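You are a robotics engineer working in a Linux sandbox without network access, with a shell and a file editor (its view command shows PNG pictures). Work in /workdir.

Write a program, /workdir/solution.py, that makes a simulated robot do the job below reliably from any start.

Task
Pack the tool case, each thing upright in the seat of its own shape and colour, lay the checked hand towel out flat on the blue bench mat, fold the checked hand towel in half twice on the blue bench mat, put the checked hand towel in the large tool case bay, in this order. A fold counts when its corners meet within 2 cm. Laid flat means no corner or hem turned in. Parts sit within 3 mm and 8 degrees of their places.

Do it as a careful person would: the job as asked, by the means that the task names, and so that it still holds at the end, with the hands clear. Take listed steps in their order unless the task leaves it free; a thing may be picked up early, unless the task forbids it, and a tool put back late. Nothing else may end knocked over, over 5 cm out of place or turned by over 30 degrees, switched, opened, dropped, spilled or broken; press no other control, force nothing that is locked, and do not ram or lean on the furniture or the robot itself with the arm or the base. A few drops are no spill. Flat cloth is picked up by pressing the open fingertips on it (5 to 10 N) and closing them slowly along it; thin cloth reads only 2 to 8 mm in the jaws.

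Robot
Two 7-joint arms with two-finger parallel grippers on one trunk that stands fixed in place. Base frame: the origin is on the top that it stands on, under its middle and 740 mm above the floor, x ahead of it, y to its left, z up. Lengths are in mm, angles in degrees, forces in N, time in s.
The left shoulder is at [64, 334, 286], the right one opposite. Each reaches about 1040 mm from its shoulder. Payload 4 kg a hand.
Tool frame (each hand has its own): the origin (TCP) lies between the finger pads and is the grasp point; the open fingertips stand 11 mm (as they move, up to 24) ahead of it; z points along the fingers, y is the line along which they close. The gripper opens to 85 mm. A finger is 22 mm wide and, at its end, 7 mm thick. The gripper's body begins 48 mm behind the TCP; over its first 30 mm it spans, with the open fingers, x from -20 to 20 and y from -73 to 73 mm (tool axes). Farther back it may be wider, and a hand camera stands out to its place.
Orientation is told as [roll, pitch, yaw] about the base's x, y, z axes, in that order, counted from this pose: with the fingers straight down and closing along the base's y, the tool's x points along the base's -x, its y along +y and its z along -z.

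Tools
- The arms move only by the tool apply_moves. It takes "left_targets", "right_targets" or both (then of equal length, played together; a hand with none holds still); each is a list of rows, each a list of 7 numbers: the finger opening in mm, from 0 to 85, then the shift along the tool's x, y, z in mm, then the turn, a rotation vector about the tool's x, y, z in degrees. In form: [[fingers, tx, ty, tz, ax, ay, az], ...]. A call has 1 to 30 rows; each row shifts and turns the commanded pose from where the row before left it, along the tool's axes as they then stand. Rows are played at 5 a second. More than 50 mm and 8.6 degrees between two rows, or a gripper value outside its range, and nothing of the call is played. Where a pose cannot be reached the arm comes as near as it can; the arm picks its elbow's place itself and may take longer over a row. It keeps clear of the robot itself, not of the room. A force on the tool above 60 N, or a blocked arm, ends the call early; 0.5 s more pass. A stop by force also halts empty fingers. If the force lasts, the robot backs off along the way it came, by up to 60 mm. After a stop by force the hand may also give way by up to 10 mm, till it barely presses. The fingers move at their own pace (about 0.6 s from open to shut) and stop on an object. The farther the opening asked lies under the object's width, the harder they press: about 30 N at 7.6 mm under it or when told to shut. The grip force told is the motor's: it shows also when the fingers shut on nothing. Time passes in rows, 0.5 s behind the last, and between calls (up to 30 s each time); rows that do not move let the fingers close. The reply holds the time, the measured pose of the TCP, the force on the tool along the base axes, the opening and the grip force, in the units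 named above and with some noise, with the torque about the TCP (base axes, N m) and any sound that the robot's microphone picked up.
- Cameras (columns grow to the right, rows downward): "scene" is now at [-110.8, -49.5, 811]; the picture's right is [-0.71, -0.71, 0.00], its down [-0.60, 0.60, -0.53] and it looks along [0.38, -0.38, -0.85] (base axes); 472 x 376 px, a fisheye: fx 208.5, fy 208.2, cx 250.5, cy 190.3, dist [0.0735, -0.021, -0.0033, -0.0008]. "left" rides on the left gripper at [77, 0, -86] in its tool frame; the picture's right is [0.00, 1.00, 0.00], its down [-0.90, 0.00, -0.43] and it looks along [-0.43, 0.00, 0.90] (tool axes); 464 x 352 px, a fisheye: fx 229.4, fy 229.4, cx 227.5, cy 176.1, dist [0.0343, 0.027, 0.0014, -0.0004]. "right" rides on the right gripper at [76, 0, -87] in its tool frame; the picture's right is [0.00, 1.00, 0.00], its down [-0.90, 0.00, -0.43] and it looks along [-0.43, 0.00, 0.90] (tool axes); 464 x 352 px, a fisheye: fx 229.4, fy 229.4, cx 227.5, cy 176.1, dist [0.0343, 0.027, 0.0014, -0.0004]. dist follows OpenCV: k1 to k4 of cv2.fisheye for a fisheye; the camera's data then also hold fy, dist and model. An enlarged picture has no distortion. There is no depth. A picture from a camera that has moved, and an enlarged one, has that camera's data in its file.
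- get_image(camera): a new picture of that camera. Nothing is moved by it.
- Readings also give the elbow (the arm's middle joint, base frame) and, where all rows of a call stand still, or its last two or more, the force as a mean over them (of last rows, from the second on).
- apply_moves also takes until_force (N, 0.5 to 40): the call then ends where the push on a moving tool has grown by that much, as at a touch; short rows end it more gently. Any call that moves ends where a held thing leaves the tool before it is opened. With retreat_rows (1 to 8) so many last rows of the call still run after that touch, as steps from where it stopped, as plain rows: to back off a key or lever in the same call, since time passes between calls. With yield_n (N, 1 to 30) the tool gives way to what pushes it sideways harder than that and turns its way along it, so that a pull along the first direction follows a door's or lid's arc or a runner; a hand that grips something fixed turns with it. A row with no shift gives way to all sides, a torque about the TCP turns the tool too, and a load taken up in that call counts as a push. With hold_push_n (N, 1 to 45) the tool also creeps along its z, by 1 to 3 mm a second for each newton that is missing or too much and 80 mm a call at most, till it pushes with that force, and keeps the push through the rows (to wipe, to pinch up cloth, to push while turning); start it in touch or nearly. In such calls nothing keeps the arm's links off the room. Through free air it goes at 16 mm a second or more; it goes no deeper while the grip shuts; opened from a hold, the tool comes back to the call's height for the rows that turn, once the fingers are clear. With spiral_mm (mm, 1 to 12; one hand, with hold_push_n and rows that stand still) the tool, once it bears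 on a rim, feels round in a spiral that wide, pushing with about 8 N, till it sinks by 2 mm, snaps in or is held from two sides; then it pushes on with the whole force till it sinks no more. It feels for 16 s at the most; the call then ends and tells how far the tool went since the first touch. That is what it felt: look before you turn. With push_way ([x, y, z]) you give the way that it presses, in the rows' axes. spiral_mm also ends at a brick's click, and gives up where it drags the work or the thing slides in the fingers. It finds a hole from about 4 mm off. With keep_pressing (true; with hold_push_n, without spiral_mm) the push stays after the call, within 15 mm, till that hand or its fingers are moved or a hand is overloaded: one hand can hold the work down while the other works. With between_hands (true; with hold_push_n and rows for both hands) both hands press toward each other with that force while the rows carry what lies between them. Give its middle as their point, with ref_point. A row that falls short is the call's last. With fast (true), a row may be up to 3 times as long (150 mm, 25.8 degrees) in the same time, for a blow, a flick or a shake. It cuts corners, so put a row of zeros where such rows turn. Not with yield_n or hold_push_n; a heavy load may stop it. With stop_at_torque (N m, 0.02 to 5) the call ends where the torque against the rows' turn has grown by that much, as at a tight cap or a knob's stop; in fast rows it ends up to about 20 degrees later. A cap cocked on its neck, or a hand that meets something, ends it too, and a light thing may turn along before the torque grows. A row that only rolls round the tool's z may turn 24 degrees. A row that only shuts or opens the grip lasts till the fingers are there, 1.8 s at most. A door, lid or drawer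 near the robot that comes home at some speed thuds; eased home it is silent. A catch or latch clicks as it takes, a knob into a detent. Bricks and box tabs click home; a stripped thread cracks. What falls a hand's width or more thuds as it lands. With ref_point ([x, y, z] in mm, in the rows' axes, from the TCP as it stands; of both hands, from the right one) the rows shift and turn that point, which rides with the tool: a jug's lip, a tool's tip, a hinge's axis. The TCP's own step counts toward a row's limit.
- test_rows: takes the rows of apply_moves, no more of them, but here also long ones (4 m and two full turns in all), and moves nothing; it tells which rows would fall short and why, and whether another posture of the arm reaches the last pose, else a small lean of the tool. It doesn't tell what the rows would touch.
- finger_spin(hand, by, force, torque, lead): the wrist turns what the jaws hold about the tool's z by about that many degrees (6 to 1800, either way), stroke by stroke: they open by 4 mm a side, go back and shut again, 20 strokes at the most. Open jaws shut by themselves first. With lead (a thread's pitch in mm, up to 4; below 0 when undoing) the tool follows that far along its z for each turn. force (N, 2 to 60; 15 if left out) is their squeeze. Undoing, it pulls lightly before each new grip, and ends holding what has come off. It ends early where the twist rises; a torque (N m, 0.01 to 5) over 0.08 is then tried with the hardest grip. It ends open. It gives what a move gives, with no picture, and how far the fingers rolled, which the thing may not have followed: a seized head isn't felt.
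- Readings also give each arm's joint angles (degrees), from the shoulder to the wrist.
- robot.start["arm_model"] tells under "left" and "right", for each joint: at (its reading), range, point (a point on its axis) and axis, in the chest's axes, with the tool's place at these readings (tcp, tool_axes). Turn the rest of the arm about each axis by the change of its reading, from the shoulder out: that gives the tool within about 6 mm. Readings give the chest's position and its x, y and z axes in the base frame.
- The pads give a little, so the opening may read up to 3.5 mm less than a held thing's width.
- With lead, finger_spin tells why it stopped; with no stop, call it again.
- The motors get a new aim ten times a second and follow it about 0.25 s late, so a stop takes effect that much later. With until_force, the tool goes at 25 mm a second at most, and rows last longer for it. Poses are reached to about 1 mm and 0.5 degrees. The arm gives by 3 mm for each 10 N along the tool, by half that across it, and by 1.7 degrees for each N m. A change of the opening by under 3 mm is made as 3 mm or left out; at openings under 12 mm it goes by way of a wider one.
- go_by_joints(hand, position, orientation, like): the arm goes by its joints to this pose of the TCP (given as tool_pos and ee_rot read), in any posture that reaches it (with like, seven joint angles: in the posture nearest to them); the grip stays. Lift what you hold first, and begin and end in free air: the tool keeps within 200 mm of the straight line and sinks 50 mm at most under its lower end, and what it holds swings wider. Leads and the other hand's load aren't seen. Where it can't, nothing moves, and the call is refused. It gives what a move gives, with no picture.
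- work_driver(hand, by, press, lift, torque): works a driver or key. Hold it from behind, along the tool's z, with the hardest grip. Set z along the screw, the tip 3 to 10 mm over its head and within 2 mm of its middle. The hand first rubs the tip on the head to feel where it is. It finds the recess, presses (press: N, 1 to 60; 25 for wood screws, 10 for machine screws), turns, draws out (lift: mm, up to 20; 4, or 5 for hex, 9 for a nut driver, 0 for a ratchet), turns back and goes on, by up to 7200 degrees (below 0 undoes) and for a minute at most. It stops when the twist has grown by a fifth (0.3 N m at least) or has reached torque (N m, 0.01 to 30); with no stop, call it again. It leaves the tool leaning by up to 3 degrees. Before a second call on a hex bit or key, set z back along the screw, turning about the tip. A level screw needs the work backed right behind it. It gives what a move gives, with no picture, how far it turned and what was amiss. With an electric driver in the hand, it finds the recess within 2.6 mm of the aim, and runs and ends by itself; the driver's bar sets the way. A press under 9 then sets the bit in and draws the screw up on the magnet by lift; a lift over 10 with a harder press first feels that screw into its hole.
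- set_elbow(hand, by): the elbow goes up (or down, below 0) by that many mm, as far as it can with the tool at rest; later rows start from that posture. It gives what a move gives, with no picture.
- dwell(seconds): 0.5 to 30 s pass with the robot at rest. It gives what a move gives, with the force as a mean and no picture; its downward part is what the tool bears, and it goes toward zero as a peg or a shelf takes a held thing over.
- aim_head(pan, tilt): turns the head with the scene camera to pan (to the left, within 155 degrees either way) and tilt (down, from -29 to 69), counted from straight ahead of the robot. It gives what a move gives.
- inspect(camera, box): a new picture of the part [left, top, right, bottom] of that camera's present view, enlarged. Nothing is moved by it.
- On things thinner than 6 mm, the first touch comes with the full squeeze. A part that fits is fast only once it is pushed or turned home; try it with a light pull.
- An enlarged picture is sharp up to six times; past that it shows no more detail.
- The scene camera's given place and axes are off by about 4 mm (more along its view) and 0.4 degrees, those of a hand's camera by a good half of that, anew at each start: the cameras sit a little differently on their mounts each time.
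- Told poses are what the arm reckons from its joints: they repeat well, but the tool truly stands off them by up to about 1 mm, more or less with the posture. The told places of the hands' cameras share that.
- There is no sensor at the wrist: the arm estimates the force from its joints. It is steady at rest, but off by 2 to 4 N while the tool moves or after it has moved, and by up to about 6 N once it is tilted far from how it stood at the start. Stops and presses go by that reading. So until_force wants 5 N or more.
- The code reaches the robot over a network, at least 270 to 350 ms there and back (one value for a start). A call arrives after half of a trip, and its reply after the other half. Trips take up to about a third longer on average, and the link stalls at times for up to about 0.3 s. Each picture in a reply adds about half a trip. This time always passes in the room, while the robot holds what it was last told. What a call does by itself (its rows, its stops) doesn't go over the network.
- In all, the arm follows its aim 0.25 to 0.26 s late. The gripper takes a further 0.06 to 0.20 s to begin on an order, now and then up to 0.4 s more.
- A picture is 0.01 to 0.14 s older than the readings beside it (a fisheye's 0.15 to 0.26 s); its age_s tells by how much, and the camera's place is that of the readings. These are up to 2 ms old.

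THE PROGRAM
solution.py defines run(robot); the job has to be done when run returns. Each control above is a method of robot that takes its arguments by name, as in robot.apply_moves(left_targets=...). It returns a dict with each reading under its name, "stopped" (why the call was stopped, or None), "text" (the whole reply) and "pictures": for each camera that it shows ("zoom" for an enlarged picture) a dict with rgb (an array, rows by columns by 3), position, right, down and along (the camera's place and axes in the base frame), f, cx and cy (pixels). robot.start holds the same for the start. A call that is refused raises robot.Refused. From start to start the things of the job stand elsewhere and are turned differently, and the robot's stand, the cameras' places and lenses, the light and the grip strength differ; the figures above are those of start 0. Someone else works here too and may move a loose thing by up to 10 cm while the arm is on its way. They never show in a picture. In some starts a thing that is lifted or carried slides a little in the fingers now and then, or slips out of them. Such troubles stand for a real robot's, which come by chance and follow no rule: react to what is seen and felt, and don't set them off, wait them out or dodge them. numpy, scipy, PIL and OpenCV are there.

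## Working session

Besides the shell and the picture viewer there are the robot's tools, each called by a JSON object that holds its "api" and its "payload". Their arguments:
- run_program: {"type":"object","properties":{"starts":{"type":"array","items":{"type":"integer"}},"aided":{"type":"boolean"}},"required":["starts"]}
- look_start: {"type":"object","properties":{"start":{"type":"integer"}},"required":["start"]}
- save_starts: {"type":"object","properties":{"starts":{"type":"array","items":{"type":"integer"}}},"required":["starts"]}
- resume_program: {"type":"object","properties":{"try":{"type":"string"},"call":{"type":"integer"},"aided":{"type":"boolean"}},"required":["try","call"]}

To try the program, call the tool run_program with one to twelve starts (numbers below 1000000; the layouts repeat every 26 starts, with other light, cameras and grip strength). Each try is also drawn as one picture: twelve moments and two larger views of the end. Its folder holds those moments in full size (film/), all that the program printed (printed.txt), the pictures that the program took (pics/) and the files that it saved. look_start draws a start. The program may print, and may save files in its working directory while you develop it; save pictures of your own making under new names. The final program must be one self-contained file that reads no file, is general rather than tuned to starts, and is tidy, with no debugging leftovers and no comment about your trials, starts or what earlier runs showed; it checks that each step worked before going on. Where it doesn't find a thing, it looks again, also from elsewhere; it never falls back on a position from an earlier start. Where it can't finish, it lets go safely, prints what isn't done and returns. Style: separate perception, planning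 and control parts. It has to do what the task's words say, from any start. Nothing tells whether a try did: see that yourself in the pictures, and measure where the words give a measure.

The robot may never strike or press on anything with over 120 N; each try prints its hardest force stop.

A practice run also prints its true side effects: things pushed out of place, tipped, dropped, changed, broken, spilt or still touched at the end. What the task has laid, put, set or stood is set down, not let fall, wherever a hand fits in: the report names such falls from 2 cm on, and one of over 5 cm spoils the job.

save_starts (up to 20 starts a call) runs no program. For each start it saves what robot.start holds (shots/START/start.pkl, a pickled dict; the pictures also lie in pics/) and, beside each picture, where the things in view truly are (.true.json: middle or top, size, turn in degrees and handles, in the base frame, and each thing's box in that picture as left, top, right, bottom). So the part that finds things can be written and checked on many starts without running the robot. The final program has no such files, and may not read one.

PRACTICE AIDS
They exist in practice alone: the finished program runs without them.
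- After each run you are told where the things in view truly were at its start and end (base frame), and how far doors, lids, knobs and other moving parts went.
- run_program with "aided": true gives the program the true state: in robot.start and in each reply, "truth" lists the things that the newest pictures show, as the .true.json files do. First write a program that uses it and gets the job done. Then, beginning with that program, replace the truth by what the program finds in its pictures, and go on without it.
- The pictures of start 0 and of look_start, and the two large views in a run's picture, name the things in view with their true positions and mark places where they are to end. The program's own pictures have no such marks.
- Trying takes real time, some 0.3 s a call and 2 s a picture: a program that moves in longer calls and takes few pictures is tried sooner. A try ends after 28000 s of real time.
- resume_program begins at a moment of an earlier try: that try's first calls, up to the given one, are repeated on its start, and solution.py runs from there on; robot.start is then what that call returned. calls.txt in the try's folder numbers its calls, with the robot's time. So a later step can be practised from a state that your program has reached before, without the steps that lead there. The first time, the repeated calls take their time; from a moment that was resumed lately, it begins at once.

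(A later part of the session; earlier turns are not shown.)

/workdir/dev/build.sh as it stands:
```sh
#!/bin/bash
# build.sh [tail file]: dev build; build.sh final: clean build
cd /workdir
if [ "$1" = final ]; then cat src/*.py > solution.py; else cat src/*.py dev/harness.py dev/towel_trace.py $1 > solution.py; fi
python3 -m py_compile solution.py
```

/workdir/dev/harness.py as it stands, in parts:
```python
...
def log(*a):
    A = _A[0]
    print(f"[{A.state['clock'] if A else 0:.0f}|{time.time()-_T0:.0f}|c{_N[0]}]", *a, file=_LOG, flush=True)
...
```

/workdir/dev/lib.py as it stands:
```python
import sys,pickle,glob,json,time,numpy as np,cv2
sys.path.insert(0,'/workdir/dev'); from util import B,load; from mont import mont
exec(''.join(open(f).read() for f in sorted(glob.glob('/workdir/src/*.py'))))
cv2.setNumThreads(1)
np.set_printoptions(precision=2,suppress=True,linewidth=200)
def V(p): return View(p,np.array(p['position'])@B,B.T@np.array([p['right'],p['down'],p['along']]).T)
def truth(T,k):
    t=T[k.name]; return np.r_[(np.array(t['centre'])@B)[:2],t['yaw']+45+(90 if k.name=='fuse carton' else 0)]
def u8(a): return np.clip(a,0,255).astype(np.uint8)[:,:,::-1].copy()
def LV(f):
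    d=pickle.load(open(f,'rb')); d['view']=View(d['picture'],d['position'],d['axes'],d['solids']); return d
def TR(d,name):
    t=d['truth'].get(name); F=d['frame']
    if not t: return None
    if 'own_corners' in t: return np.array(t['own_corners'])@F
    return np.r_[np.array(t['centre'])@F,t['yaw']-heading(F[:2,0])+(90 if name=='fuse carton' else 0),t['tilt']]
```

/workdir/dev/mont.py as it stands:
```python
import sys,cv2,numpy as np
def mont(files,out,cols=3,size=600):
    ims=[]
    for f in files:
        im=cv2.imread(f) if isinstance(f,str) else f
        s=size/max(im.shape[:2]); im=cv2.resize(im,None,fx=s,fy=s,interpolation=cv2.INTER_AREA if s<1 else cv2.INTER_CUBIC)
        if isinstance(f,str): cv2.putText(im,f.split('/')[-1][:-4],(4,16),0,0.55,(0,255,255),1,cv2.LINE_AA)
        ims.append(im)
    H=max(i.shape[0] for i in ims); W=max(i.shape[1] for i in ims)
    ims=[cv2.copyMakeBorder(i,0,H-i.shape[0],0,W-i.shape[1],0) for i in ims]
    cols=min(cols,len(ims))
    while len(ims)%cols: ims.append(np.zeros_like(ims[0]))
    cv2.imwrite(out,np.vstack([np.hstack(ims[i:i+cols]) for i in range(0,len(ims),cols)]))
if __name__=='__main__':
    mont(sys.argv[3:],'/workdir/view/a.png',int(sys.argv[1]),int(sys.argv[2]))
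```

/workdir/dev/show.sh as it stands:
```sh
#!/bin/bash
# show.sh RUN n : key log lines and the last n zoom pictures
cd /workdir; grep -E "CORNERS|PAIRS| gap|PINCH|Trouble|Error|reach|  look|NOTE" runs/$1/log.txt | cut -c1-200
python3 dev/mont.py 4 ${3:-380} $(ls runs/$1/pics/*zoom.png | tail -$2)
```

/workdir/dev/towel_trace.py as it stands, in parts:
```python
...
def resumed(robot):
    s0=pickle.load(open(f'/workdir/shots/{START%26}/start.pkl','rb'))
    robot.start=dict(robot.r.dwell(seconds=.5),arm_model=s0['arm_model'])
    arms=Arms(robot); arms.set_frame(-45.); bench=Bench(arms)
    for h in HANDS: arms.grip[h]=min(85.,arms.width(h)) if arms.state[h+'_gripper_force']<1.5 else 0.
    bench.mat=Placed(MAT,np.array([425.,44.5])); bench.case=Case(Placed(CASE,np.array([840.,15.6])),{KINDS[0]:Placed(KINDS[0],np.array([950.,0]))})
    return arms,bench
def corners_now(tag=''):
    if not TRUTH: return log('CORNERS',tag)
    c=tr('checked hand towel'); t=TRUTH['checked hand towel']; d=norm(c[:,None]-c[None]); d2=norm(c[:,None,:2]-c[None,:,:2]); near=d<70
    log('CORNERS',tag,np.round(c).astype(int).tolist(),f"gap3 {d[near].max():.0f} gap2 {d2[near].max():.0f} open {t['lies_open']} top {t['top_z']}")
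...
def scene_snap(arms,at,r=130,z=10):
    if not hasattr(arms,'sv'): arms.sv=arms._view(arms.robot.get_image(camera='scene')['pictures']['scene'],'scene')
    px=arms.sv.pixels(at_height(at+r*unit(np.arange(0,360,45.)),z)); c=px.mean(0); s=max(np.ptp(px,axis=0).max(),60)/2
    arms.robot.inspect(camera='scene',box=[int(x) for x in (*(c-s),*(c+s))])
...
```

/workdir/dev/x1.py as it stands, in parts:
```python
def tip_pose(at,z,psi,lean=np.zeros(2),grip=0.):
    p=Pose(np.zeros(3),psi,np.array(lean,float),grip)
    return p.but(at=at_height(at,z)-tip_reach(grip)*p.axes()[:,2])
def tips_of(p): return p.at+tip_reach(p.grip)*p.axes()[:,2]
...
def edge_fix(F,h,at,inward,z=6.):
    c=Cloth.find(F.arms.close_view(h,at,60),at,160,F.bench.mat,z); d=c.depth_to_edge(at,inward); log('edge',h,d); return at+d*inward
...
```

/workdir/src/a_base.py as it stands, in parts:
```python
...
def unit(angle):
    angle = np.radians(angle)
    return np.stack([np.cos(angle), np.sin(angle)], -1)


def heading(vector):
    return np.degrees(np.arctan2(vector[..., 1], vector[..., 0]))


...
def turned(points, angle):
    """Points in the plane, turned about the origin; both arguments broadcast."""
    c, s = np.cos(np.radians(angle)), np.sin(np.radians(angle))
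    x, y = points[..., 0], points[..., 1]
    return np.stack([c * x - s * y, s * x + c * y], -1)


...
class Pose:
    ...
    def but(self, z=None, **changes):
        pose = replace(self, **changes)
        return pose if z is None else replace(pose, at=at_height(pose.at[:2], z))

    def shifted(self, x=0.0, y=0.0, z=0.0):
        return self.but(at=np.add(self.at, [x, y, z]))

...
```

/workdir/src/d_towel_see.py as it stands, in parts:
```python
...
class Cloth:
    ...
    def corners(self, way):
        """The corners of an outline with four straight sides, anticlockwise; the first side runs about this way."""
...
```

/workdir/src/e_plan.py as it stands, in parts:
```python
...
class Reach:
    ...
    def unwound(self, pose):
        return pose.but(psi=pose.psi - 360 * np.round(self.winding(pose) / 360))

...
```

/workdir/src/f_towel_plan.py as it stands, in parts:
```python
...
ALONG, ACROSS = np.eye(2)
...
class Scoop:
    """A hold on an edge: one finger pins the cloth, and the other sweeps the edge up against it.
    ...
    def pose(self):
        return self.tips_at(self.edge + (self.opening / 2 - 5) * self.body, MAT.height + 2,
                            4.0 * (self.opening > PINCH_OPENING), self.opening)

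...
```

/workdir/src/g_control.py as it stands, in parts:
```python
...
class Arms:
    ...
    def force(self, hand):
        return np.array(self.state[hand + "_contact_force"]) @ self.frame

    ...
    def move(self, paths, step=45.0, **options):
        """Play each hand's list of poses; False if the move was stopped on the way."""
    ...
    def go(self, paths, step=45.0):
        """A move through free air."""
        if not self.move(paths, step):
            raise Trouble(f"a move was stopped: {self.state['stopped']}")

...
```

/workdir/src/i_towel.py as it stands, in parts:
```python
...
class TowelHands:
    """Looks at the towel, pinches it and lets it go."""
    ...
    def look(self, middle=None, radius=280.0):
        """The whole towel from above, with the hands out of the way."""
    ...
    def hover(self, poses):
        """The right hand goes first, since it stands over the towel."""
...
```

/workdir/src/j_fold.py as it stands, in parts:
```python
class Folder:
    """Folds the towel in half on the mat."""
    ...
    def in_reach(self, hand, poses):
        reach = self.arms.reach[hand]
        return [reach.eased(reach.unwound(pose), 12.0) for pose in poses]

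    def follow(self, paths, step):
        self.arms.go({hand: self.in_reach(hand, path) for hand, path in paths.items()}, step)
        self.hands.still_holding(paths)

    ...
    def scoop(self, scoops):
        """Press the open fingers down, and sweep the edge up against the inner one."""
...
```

```bash
cd /workdir; cat src/h_pack.py
```

```text
# =============================================================================
# The job: finding the way round the bench, and packing the case
# =============================================================================

class Bench:
    """What has been seen on the bench. The right hand works at the case."""

    def __init__(self, arms):
        self.arms = arms
        self.mat = self.case = None

    def find_mat(self):
        for pan in (None, -45, 0, -90, 45, 90):
            if pan is not None:
                self.arms.robot.aim_head(pan=pan, tilt=55)
            view = self.arms.wide_view("scene")
            mat = find_large(view, MAT, (0, 0), 2000)
            if mat:
                mat = fit_thing(view, mat, 10.0, 4.0)
                yaw = mat.yaw + (180 if mat.at @ unit(mat.yaw) < 0 else 0)
                self.arms.set_frame(yaw)
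                self.mat = replace(mat, at=turned(mat.at, -yaw), yaw=0.0)
                return
        raise Trouble("the blue mat is not to be seen")

    def park(self, hand):
        """Draw a hand back, high up before its shoulder."""
        arms, reach = self.arms, self.arms.reach[hand]
        spot = at_height(reach.shoulder[:2] + (260, 20 if hand == "left" else -30), 330)
        if norm(arms.pose(hand).at - spot) > 10:
            arms.go({hand: over(arms.pose(hand), reach.unwound(Pose(spot, 180.0, grip=arms.grip[hand])), 100)})
        arms.raise_elbow(hand)

    def go_to_look(self, spot, z, psi=180.0, hand="right"):
        """Bring the hand's camera to look down on a spot; False if it can't get there."""
        arms, reach = self.arms, self.arms.reach[hand]
        pose = reach.eased(reach.unwound(Pose(at_height(spot, z), psi, grip=arms.grip[hand])))
        path = over(arms.pose(hand), pose)
        if not arms.can({hand: path}):
            return False
        arms.go({hand: path})
        arms.raise_elbow(hand)
        return True

    def find_case(self):
        """Find the case and its seats; seeing them from all sides also shows how the camera sits."""
        arms = self.arms
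        for offset in ((300, -75), (450, -75), (300, 75), (0, -200)):
            if not self.go_to_look(self.mat.outward(offset), 330, 270):
                continue
            view = arms.wide_view("right")
            body = find_large(view, CASE, view.position[:2], 1000)
            seats = find_seats(view, body) if body else {}
            if len(seats) >= 3:
                break
        else:
            raise Trouble("the tool case is not to be seen")
        overview, middle = view, np.mean([seat.at for seat in seats.values()], 0)
        seats.update(find_seats(arms.close_view("right", middle, 160, CASE_FLOOR), body))
        sights = []
        for offset, z, psi in (((0, 0), 150, 270), ((-25, 60), 110, 190), ((-25, -60), 110, 170), ((0, 0), 150, 90)):
            if self.go_to_look(middle + offset, z, psi):
                view = arms.close_view("right", middle + offset, z, CASE_FLOOR)
                sights.append((view, {kind: fit_seat(view, seat, 6.0) for kind, seat in seats.items()
                                      if shows_seat(view, seat)}))
        error, middles = mount_error(sights)
        arms.camera_error["right"] = error
        overview = overview.corrected(error)
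        self.mat = fit_thing(overview, self.mat, 15.0, 2.5)
        self.case = Case(fit_thing(overview, body, 15.0, 4.0),
                         {kind: replace(seats[kind], at=at) for kind, at in middles.items()})

    def find_case_again(self):
        """Look where the case has got to."""
        case = self.case
        if not self.go_to_look(case.body.at - (110, 40), 330, 270):
            raise Trouble("the case is out of reach")
        view = self.arms.wide_view("right")
        body = find_large(view, CASE, case.body.at, 700)
        if not body:
            raise Trouble("the case is not to be seen")
        body = fit_thing(view, body, 15.0, 4.0)
        case.body = replace(body, yaw=case.body.yaw + wrap(body.yaw - case.body.yaw, 180))
        seats = [seat for kind, seat in find_seats(view, body).items()
                 if kind in case.layout and norm(seat.at - case.seat(kind).at) < 15]
        if seats:
            case.follow(seats)

    def foot_at(self, point):
        if self.case.body.beyond(point) < 0:
            return CASE_FLOOR
        return MAT.height if self.mat.beyond(point) < 0 else 0.0


class Packer:
    """Packs the parts into their seats, one by one, and checks each."""

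    def __init__(self, bench):
        self.bench, self.arms, self.reach = bench, bench.arms, bench.arms.reach["right"]
        self.loose, self.packed = {}, set()

    def run(self):
        wanted = [kind for kind in KINDS if kind in self.bench.case.layout]
        tries = dict.fromkeys(wanted, 0)
        self.search(wanted)
        while True:
            left = [kind for kind in wanted if kind not in self.packed and tries[kind] < 7]
            if not left:
                return [kind for kind in KINDS if kind not in self.packed]
            kind = min(left, key=lambda kind: self.awkwardness(kind) + 2 * tries[kind])
            tries[kind] += 1
            try:
                self.pack(kind)
            except Trouble as trouble:
                print(f"{kind.name}: {trouble}")
                self.let_go()

    # ---- looking for parts

    def search_spots(self):
        """Lines of spots along the bench, from the case toward the robot."""
        mat, case = self.bench.mat, self.bench.case.body
        far = mat.inward(case.at)[0] + CASE.length / 2 - 70
        spots = [mat.outward([x, y]) for y in (-MAT.width / 2 - 65, -70, 90)
                 for x in np.arange(far, -MAT.length / 2, -165)]
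        return [spot for spot in spots if spot[0] > self.reach.shoulder[0] + 100]

    def search(self, kinds, near=None):
        """Look along the bench, or outward from a place, till these parts are found."""
        for kind in kinds:
            self.loose.pop(kind, None)
        spots = self.search_spots()
        if near is not None:
            spots = [near] + sorted(spots, key=lambda spot: norm(spot - near))
        for spot in spots:
            if all(kind in self.loose and self.loose[kind].score > 0.55 for kind in kinds):
                return
            if self.bench.go_to_look(spot, 200):
                self.note_parts(self.arms.close_view("right", spot, 140), kinds, spot, 340)

    def note_parts(self, view, kinds, spot, size):
        def ruled_out(part):
            seat = self.bench.case.seat(part.kind)
            taken = [other for other in self.things_but(part.kind) if other.kind.hue is not None
                     or other.kind in self.packed or other.score > part.score]
            return norm(part.at - seat.at) < 12 or any(other.beyond(part.at) < 5 for other in taken)

        for kind in sorted(kinds, key=lambda kind: kind.hue is None):
            part = find_part(view, kind, spot, size, self.bench.foot_at, ruled_out)
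            if part and (kind not in self.loose or part.score > self.loose[kind].score):
                self.loose[kind] = part

    # ---- choosing what to do

    def things_but(self, kind):
        case = self.bench.case
        parts = [*self.loose.values(), *map(case.seat, self.packed)]
        return [part for part in parts if part.kind is not kind] + case.walls()

    def awkwardness(self, kind):
        """Low parts go first, so that the fingers pass over them later; hemmed-in ones wait."""
        if kind not in self.loose:
            return 30.0
        ways = grips(self.loose[kind], self.things_but(kind), self.reach)
        return 0.7 * KINDS.index(kind) + (ways[0].cost if ways else 25.0)

    def resting_place(self, kind):
        """A free spot on the mat, where a part can be gripped anew."""
        things = self.things_but(kind)
        return max((Placed(kind, self.bench.mat.outward([x, y]), 0.0, MAT.height) for x in (150, 60) for y in (-40, 40)),
                   key=lambda spot: min(70.0, *(thing.beyond(spot.at) for thing in things)))

    def plan(self, part):
        """The best transfer that the arm can make: to the seat, or else to the mat for a new grip."""
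        things = self.things_but(part.kind)
        ways = grips(part, things, self.reach)
        found = transfers(ways, self.bench.case.seat(part.kind), things, self.reach, True)[:8]
        found += [replace(way, cost=way.cost + 3)
                  for way in transfers(ways, self.resting_place(part.kind), things, self.reach, False)[:14]]
        for transfer in sorted(found, key=lambda way: way.cost):
            grip = transfer.grip.pose
            path = over(self.arms.pose("right"), grip.backed(85)) + [grip] + carry_path(transfer, things)
            if self.arms.can({"right": path + [transfer.pose()]}):
                return transfer
        raise Trouble("no grip is in reach")

    # ---- doing it

    def pack(self, kind):
        if kind not in self.loose:
            self.search([kind])
        self.arms.raise_elbow("right")
        transfer = self.approach(kind)
        self.take(transfer)
        if not transfer.seated:
            self.lower(transfer)
            return self.release(transfer)
        aimed = self.aim_at_seat(transfer)
        if aimed and self.insert(aimed):
            self.release(aimed)
            return self.check(aimed)
        self.put_by(transfer)
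        self.bench.find_case_again()
        raise Trouble("it didn't go into its seat")

    def approach(self, kind):
        """Stand over the part, and make sure that it is still where it was."""
        for _ in range(5):
            if kind not in self.loose:
                raise Trouble("it is not to be seen")
            part = self.loose[kind]
            transfer = self.plan(part)
            self.arms.go({"right": over(self.arms.pose("right"), transfer.grip.pose.backed(85).but(grip=85))})
            view = self.arms.close_view("right", part.at, kind.length / 2 + 35, part.foot + kind.body)
            seen = find_part(view, kind, part.at, kind.length + 70, lambda at: part.foot)
            if not seen:
                self.search([kind], near=part.at)
                continue
            self.loose[kind] = seen
            turn = 0.0 if kind.round else wrap(seen.yaw - part.yaw, 180)
            if norm(seen.at - part.at) < 8 and abs(turn) < 6:
                return replace(transfer, grip=transfer.grip.moved_to(seen), turn=transfer.turn - turn)
        raise Trouble("it doesn't stay in one place")

    def take(self, transfer):
        arms, grip = self.arms, transfer.grip
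        arms.settle("right", grip.pose.shifted(z=grip.part.kind.height + 4))
        if not arms.move({"right": [grip.pose]}, 4.0, until_force=12):
            raise Trouble("the fingers came down on something")
        arms.go({"right": [grip.holding()] * 2})
        if not -6 < arms.width("right") - grip.width < 2:
            raise Trouble("the fingers did not close on it as they should")
        path = carry_path(transfer, self.things_but(grip.part.kind))
        arms.go({"right": path}, 35.0)
        self.still_holding(transfer)

    def still_holding(self, transfer):
        if self.arms.width("right") < transfer.grip.width - 7:
            raise Trouble("it slipped out")

    def aim_at_seat(self, transfer):
        """The transfer as it has to be for the seat that is now seen, or None."""
        seat = transfer.place
        view = self.arms.close_view("right", seat.at, seat.kind.length / 2 + 25, CASE_FLOOR)
        seen = fit_seat(view, seat, 6.0, 4.0)
        if seen.score < 0.35:
            return None
        self.bench.case.follow([seen])
        turn = 0.0 if seat.kind.round else seen.yaw - seat.yaw
        return replace(transfer, place=seen, turn=transfer.turn + turn)

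    def lower(self, transfer):
        """Bring the part down till it touches; tells how far above its place that was."""
        arms, pose = self.arms, transfer.pose()
        near = pose.shifted(z=RIM_TOP - CASE_FLOOR + 7)
        if norm((arms.pose("right").at - pose.at)[:2]) > 5:
            arms.go({"right": [pose.but(z=max(arms.pose("right").at[2], near.at[2]))]}, 25.0)
        arms.settle("right", near)
        self.still_holding(transfer)
        arms.move({"right": [pose.shifted(z=-1.0)]}, 1.8, until_force=7)
        self.still_holding(transfer)
        return arms.pose("right").at[2] - pose.at[2]

    def insert(self, transfer):
        """Lower the part to the floor of its seat, feeling for the way past the rim."""
        psi = transfer.pose().psi
        for shift in ((0, 0), (1.8, 0), (-1.8, 0), (0, 1.5), (0, -1.5), (3.6, 0), (-3.6, 0)):
            place = replace(transfer.place, at=transfer.place.at + turned(np.array(shift, float), psi))
            short = self.lower(replace(transfer, place=place))
            if not 6 < short < 12:
                return short < 3
            self.arms.go({"right": [self.arms.pose("right").shifted(z=6)]})
        return False

    def release(self, transfer):
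        opened = self.arms.pose("right").but(grip=transfer.grip.width + 6)
        self.arms.go({"right": [opened, opened, opened.shifted(z=45)]}, 15.0)
        self.loose[transfer.place.kind] = transfer.place

    def put_by(self, transfer):
        """Stand the part that is held on the mat."""
        spot = self.resting_place(transfer.place.kind)
        aside = replace(transfer, place=replace(spot, yaw=transfer.place.yaw), seated=False)
        high = transfer.pose().at[2] + 55
        self.arms.go({"right": [self.arms.pose("right").but(z=high), aside.pose().but(z=high),
                                aside.pose().shifted(z=25)]}, 30.0)
        self.lower(aside)
        self.release(aside)

    def check(self, transfer):
        place, kind = transfer.place, transfer.place.kind
        self.arms.go({"right": [transfer.pose().backed(85).but(grip=85)]})
        view = self.arms.close_view("right", place.at, kind.length / 2 + 25, place.foot + kind.body)
        seen = fit_thing(view, place, 8.0, 10.0, RIM_TOP)
        if seen.score < 0.3 or norm(seen.at - place.at) > 3.5 or abs(seen.yaw - place.yaw) > 6:
            self.loose[kind] = replace(seen, foot=CASE_FLOOR + 3)
            raise Trouble("it doesn't sit in its seat")
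        del self.loose[kind]
        self.packed.add(kind)

    def let_go(self):
        pose = self.arms.pose("right")
        opened = pose.but(grip=min(85.0, self.arms.width("right") + 10))
        self.arms.move({"right": [opened, opened.but(z=max(pose.at[2], 110))]}, 25.0)
        self.arms.move({"right": [self.arms.pose("right").but(grip=85)]})
```

```bash
cd /workdir; cat >> dev/xm.py <<'EOF'
def pull(F,at,way,dist,psi,o=72,f=12,floor=5):
    arms=F.arms; p=F.in_reach('right',[tip_pose(at,floor+8,psi,np.zeros(2),o)])[0]
    arms.go({'right':[p.shifted(z=70),p.shifted(z=20)]}); arms.move({'right':[p.shifted(z=-4)]},5.,until_force=8); p=arms.pose('right')
    arms.move({'right':[p]*3+[p.shifted(*(dist*way))]},6.,hold_push_n=f); log('NOTE pulled',arms.force('right'))
    arms.go({'right':[arms.pose('right').shifted(z=100)]},25.)
def stow4(F,c,o=72,inset=58,snap=None,lead=5,low=14,endv=-70,hang=148,rel=40,dist=45):
    arms=F.arms; H=F.hands; q=c.corners(ALONG); body=unit(heading(q[0]-q[1])); n=turned(body,-90)
    sc=Scoop(q[1],n,body,inset,o,heading(body)%360+90)
    H.hover({'right':arms.reach['right'].unwound(sc.pose())})
    e=edge_fix(F,'right',sc.edge,body,8.); sc=replace(sc,corner=e-inset*n)
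    F.scoop({'right':sc}); corners_now('held'); scene_snap(arms,sc.edge+30*body,80,10)
    def P(xy,z,psi=180.,l=0): return tip_pose(np.array(xy,float),z,psi,l*ACROSS)
    t=tips_of(arms.pose('right'))[:2]; U=765+(inset-67)
    def S(tag):
        if snap: scene_snap(arms,np.array([765.,0]),snap,20); corners_now(tag)
    F.follow({'right':[P(t,25,270.),P(t+50*body,.75*hang,270.),P(t+100*body,hang+60,270.)]},18.)
    F.follow({'right':[P([U-120,200],hang+70),P([U,215],hang+50),P([U,210],hang+25)]},25.)
    F.follow({'right':[P([U,135],hang+4),P([U,40],80),P([U,endv+28],20+low,180.,lead/2),P([U,endv],5+low,180.,lead)]},14.); S('down')
    p=arms.pose('right').shifted(0,rel/2-10).but(grip=rel)
    arms.go({'right':[p,p,p.shifted(z=100)]},25.); S('released')
    pull(F,np.array([765.,endv+105]),ACROSS,dist,270.); S('pulled')
    return np.array([765.,15])
EOF
cat > dev/t_.py <<'EOF'
def dev(robot):
    arms,bench=resumed(robot); H=TowelHands(bench); F=Folder(H)
    c=H.look(np.array([335.,135]),140); corners_now('begin')
    c=H.look(stow4(F,c,snap=130),140); corners_now('end3')
EOF
cat dev/xm.py dev/t_.py > dev/x1.py; dev/build.sh dev/x1.py; ls runs | tail -3
```

```text
093_start7
094_start7
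095_start7
```

{"api": "resume_program", "payload": {"try": "087_start7", "call": 201, "aided": true}}

```text
start 7: the program ran to its end; ended at 446 s after 27 calls; force stops 0; side effects: none; picture: runs/096_start7/film.png
truly, at the start (base frame, mm): solder reel middle [269.0, -480.0, 15.0], turned -136.0 degrees; signal finder middle [169.0, -443.0, 17.0], turned 62.0 degrees; flux tin middle [335.0, -571.0, 11.0], turned 112.0 degrees; aerial splitter middle [393.0, -614.0, 14.0], turned 162.0 degrees; fuse carton middle [249.0, -544.0, 12.0], turned 48.0 degrees; tape roll middle [420.0, -700.0, 10.0], turned -11.0 degrees; meter battery middle [503.0, -800.0, 9.0], turned 165.0 degrees; power adaptor middle [588.0, -827.0, 23.0], turned 51.0 degrees; checked hand towel middle [713.0, -225.0, 22.0], its own corners [[693.0, -289.0, 1.0], [576.0, -203.0, 2.0], [685.0, -142.0, 8.0], [827.0, -214.0, 1.0]], 27% lying open; blue bench mat top [332.0, -269.0, 3.0], turned -45.0 degrees; large tool case bay top [552.0, -530.0, 5.0], turned -45.0 degrees; tool case middle [605.0, -583.0, 18.0], turned -45.0 degrees
truly, at the end (base frame, mm): signal finder middle [169.0, -443.0, 17.0], turned 62.0 degrees; flux tin middle [335.0, -571.0, 11.0], turned 112.0 degrees; aerial splitter middle [393.0, -614.0, 14.0], turned 162.0 degrees; fuse carton middle [249.0, -544.0, 12.0], turned 48.0 degrees; power adaptor middle [588.0, -827.0, 23.0], turned 51.0 degrees; checked hand towel middle [542.0, -542.0, 11.0], its own corners [[446.0, -558.0, 19.0], [431.0, -572.0, 15.0], [432.0, -575.0, 21.0], [439.0, -559.0, 25.0]], 26% lying open; blue bench mat top [332.0, -269.0, 3.0], turned -45.0 degrees; large tool case bay top [552.0, -530.0,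 5.0], turned -45.0 degrees; tool case middle [605.0, -583.0, 18.0], turned -45.0 degrees
uble: a move was stopped: stopped in row 3 (right hand): the held thing left the tool; the commanded pose is now the measured one
```

```bash
cd /workdir; dev/show.sh 096_start7 5 330
```

```text
[398|6|c6]   look spread 0.26 flat False rect [332.  133.6 203.2 140.6   3.2]
[398|6|c6] CORNERS begin [[426, 76, 4], [436, 76, 4], [438, 74, 6], [433, 71, 7]] gap3 12 gap2 11 open 0.26 top 23.0
[416|52|c14] PINCHED [(7.1, 19.9)] [(7.1, 19.9)]
[416|52|c14] CORNERS held [[381, 71, 29], [391, 76, 23], [400, 77, 17], [398, 84, 37]] gap3 23 gap2 21 open 0.2 top 49.0
[433|130|c20] CORNERS down [[699, -74, 35], [703, -79, 31], [704, -87, 24], [712, -76, 55]] gap3 34 gap2 14 open 0.2 top 65.0
[435|142|c22] CORNERS released [[705, -90, 20], [705, -104, 11], [703, -106, 6], [703, -85, 32]] gap3 34 gap2 21 open 0.23 top 46.0
[445|165|c25] NOTE pulled [ 2.1 -9.4  9.8]
    raise Trouble(f"a move was stopped: {self.state['stopped']}")
<run_path>.Trouble: a move was stopped: stopped in row 3 (right hand): the held thing left the tool; the commanded pose is now the measured one
```

View /workdir/view/a.png

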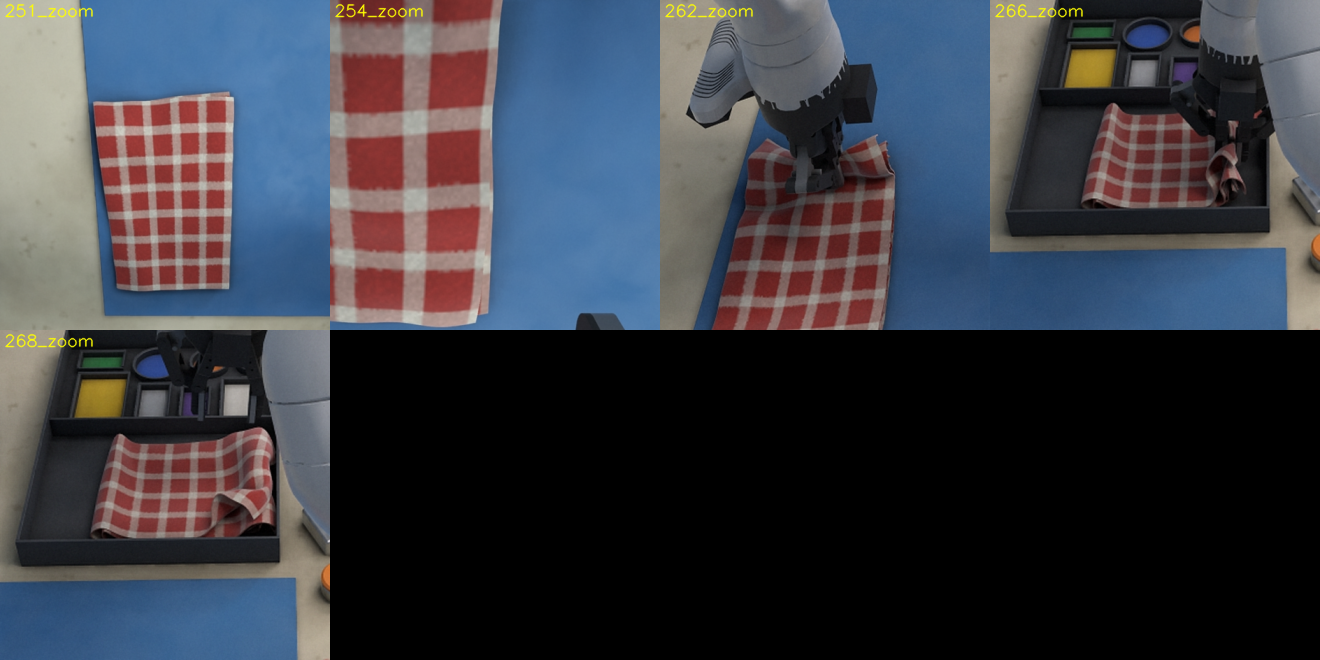

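```bash
cd /workdir; for r in 088 089 090 091; do echo $r; grep -E "CORNERS|PINCH" runs/${r}_start7/log.txt | cut -c1-200; done
```

```text
088
[415|219|c14] PINCHED [(4.1, 28.0)] [(4.1, 28.0)]
[415|219|c14] CORNERS held [[426, 78, 4], [436, 80, 4], [437, 79, 6], [431, 75, 7]] gap3 11 gap2 11 open 0.22 top 42.0
[420|242|c17] CORNERS lifted [[412, 85, 35], [411, 97, 35], [429, 107, 34], [436, 81, 60]] gap3 39 gap2 30 open 0.07 top 243.0
[426|263|c19] CORNERS hang [[716, -179, 3], [730, -173, 1], [737, -177, 1], [709, -185, 25]] gap3 38 gap2 30 open 0.07 top 207.0
[433|284|c21] CORNERS down [[715, -78, 8], [731, -82, 7], [734, -82, 12], [711, -59, 8]] gap3 33 gap2 33 open 0.23 top 44.0
[438|294|c23] CORNERS stowed [[715, -78, 7], [731, -82, 7], [734, -82, 12], [710, -59, 7]] gap3 33 gap2 33 open 0.25 top 39.0
[441|297|c27] CORNERS end3 [[715, -78, 7], [731, -82, 7], [734, -82, 12], [710, -59, 7]] gap3 33 gap2 33 open 0.25 top 39.0
089
[416|50|c14] PINCHED [(10.9, 23.9)] [(10.9, 23.9)]
[416|50|c14] CORNERS held [[428, 76, 4], [437, 76, 4], [438, 75, 6], [433, 71, 7]] gap3 11 gap2 11 open 0.21 top 41.0
[421|77|c18] CORNERS lifted [[425, 64, 59], [431, 62, 64], [449, 66, 67], [460, 67, 82]] gap3 42 gap2 35 open 0.08 top 242.0
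[426|100|c20] CORNERS hang [[703, -143, 20], [697, -144, 26], [697, -169, 29], [698, -182, 45]] gap3 46 gap2 39 open 0.07 top 205.0
[433|128|c22] CORNERS down [[693, -69, 6], [690, -65, 7], [692, -62, 9], [688, -50, 10]] gap3 20 gap2 20 open 0.22 top 52.0
[437|141|c24] CORNERS stowed [[693, -69, 6], [690, -65, 7], [691, -63, 9], [688, -50, 10]] gap3 20 gap2 20 open 0.26 top 25.0
[440|145|c28] CORNERS end3 [[693, -69, 6], [690, -65, 7], [691, -63, 9], [688, -50, 10]] gap3 20 gap2 20 open 0.26 top 25.0
090
[416|43|c14] PINCHED [(11.6, 23.7)] [(11.6, 23.7)]
[416|43|c14] CORNERS held [[430, 78, 4], [440, 79, 4], [441, 78, 6], [434, 74, 7]] gap3 11 gap2 11 open 0.21 top 43.0
[422|70|c18] CORNERS lifted [[436, 64, 58], [441, 64, 61], [458, 68, 64], [466, 66, 83]] gap3 39 gap2 30 open 0.08 top 242.0
[428|93|c20] CORNERS hang [[694, -113, 39], [696, -122, 38], [706, -139, 38], [706, -158, 49]] gap3 47 gap2 46 open 0.1 top 215.0
[434|123|c22] CORNERS down [[691, -33, 7], [697, -37, 6], [687, -56, 19], [683, -54, 20]] gap3 26 gap2 23 open 0.2 top 52.0
[438|136|c24] CORNERS stowed [[691, -33, 7], [697, -37, 6], [687, -56, 19], [684, -53, 20]] gap3 26 gap2 23 open 0.26 top 31.0
[443|141|c29] CORNERS end3 [[691, -33, 7], [697, -37, 6], [687, -56, 19], [684, -53, 20]] gap3 26 gap2 23 open 0.26 top 31.0
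091
[416|43|c14] PINCHED [(8.2, 15.2)] [(8.2, 15.2)]
[416|43|c14] CORNERS held [[424, 76, 4], [433, 76, 4], [435, 74, 6], [430, 71, 7]] gap3 12 gap2 11 open 0.2 top 42.0
[421|63|c18] CORNERS lifted [[439, 73, 39], [438, 62, 47], [455, 75, 51], [462, 77, 66]] gap3 35 gap2 28 open 0.06 top 229.0
[427|86|c20] CORNERS hang [[700, -173, 23], [694, -182, 26], [711, -191, 27], [712, -202, 38]] gap3 35 gap2 31 open 0.09 top 205.0
[433|112|c22] CORNERS down [[688, -87, 7], [685, -81, 7], [701, -82, 12], [701, -69, 14]] gap3 23 gap2 22 open 0.22 top 51.0
[437|122|c24] CORNERS stowed [[688, -87, 7], [685, -81, 7], [701, -82, 12], [701, -69, 14]] gap3 23 gap2 22 open 0.26 top 32.0
[443|127|c29] CORNERS end3 [[688, -87, 7], [685, -81, 7], [701, -82, 12], [701, -69, 14]] gap3 23 gap2 22 open 0.26 top 32.0
```

```bash
cd /workdir; cat dev/seq.py dev/tv.py dev/sum.sh; python3 dev/seq.py 074 | cut -c1-400
```

```text
import sys,glob,re
for d in sorted(glob.glob(f'/workdir/runs/{sys.argv[1]}_*'),key=lambda d:int(d.split('start')[1])):
    o=[]
    for l in open(d+'/log.txt'):
        if m:=re.search(r'look spread (\S+) flat (\w+)',l): o.append(m[1][1:]+('F' if m[2]=='True' else ''))
        elif m:=re.search(r'  plan (\w)',l): o.append({'c':'c','d':'D','l':'L','h':'H'}.get(m[1],m[1]))
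        elif m:=re.search(r'CORNERS step(\d) (\w)\w+ sides (\[.*?\]).*gap3 (\d+) gap2 (\d+)',l): o.append(f"<{m[1]}{'+' if m[2]=='T' else '-'}"+(f" {m[4]}/{m[5]}>" if m[1]>'1' else '>'))
        elif 'PRINT towel' in l: o.append('!'+l.split(': ')[-1].strip()[:14].replace(' ','_'))
    print(d.split('start')[1]+':',' '.join(o))
# tv.py cols size run_start[:first[:count]] ... : overhead looks of the towel
from tw import *
import re
ims=[]
for a in sys.argv[3:]:
    r,*k=a.split(':'); fs=[]
    for f in sorted(glob.glob(f'/workdir/runs/{r}/views/*.pkl')):
        d=LV(f)
        if d['who'].startswith('look') and not d['view'].wide: fs.append((f,d))
    k0=int(k[0]) if k else 0; fs=fs[k0:k0+int(k[1])] if len(k)>1 else fs[k0:]
    for f,d in fs:
        _,mid,rad=d['args'][:3]; c=Cloth.find(d['view'],mid,2*rad+80,MATP)
        if c is None or not c.whole: continue
        h=holds(c)[:1]
        ims.append(draw(c,TR(d,'checked hand towel'),r.split('start')[1]+':'+f[-7:-4]+' '+(h[0].name[:4] if h else ''),[p.at for x in h for p in x.pinches]))
mont(ims,'/workdir/view/a.png',int(sys.argv[1]),int(sys.argv[2]))
#!/bin/bash
# sum.sh run-prefix pattern
for d in /workdir/runs/$1_*; do echo "== $(basename $d)"; grep -E "$2" $d/log.txt | sed -E 's/ +/ /g; s/\[ /[/g; s/^\[([0-9]+)\|[0-9]+\|c([0-9]+)\]/\1|c\2/' | cut -c1-${W:-150}; done
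0: .26 c .43 c .49 c .47 c .47 c .49 c .52 c .47 D .55 L .97F <1+> .51 <2+ 17/17> !a_corner_is_no .35 <2- 17/15> c .41 c .40
1: .29 c .43 c .45 c .42 c .41 c .42 c .42 c .40 D .55 L !the_fingers_ho .54 c .32 c .47 L .71 L .92
3: .22 c .57 c .56 D !the_fingers_ho .55 D .58 L .79 D .57 L .81 c .39 c .34 c .44 c .41 D !the_fingers_ho .41 c !the_fingers_ho .41
4: .24 c .39 c .45 D .56 L .97F <1+> .51 <2+ 22/22> .26 <3+ 42/42> .23 <4+ 42/27>
5: .28 c .51 D .57 L .86 L .97F L .97F <1+> .50 <2+ 28/27> .25 <3- 64/64> <2- 64/64> c .58 D .61 L .93 L .93 L !the_fingers_ho .94F <1+> .51 <2+ 30/30>
6: .24 c !the_fingers_ho .24 c !the_fingers_ho .24 c .38 L .95 L .97 L .98F <1+> .52 <2+ 25/24> .25 <3+ 33/30> .21 <4+ 33/28>
7: .26 c .62 D .54 L .84 L .95F L .98F <1+> .50 <2+ 16/16> .28 <3- 58/58> <2- 58/58> c .29 c .30 c .34 c .33 c .36 L .55
8: .28 c .40 c .44 c .53 c
9: .22 c !the_fingers_ho .21 c !the_fingers_ho .24 c .37 L .79 L .96F L .95 L .88 L .97 c .50 D .54 L .92 L .89 L .82
10: .29 c .45 c
11: .23 c .52 D .55 L .87 L .95 L .98F <1+> .50 <2+ 23/21> .26 <3- 60/59> <2- 60/59> c .25 c .26 c .30 c .45 D .53 L .89
12: .25 c .43 D .54 L .92 L .94 L .97F <1+> .49 <2+ 29/29> .22 <3- 60/59> <2- 60/59> c .28 c .31 c .44 L .51 L .51 L .39
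```

```bash
cd /workdir/dev; cat tw.py; python3 tv.py 9 200 074_start0:0:9 074_start3:0:9 074_start9:3:9 074_start5:0:9 074_start11:0:6 074_start6:3:3
```

```text
from lib import *
MATP=Placed(MAT,np.array([425.,44.5]))
def draw(c,truth=None,label='',extra=()):
    p=c.plan; im=u8(p.rgb); px=lambda a:tuple(np.round((np.array(a)[:2]-p.corner)/p.step).astype(int).tolist())
    cv2.polylines(im,[np.round((c.outline-p.corner)/p.step).astype(np.int32)],True,(0,255,0),1)
    if truth is not None:
        for t in truth: cv2.circle(im,px(p.where(t[None,:2],t[2:3])[0]),5,(255,0,255),2)
    for t in c.tips:
        for s,h in zip(t.sides,t.hems): cv2.line(im,px(t.at),px(t.at+40*s),(0,int(255*h),int(255*h)),2)
    for e in extra: cv2.drawMarker(im,px(e),(255,255,0),cv2.MARKER_CROSS,12,2)
    lo,hi=np.maximum(np.array(px(c.outline.min(0)-30)),0),np.array(px(c.outline.max(0)+30)); im=np.ascontiguousarray(im[lo[1]:hi[1],lo[0]:hi[0]][::-1])
    for t in c.tips:
        x,y=np.array(px(t.at-12*t.inward))-lo; cv2.putText(im,f'{t.sure*9.99:.0f}',(int(x)-5,int(im.shape[0]-y)+5),0,.6,(0,0,0),2)
    cv2.putText(im,f'{label} {c.spread:.2f}'+('' if c.whole else ' CUT'),(2,14),0,.5,(255,255,255),3);cv2.putText(im,f'{label} {c.spread:.2f}'+('' if c.whole else ' CUT'),(2,14),0,.5,(0,0,0),1)
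    return im
if __name__=='__main__':
    ims=[]
    for f in ['runs/011_start0/pics/087_zoom','runs/010_start0/pics/063_zoom','runs/010_start0/pics/085_zoom','runs/013_start0/pics/123_zoom','runs/009_start0/pics/042_zoom','runs/009_start0/pics/059_zoom']:
        t=time.time(); c=Cloth.find(V(load(f)),np.array([420.,120]),620,MATP); c.tips; print(time.time()-t,rectangle(c.outline)); ims.append(draw(c))
    mont(ims,'view/a.png',3,480)
```

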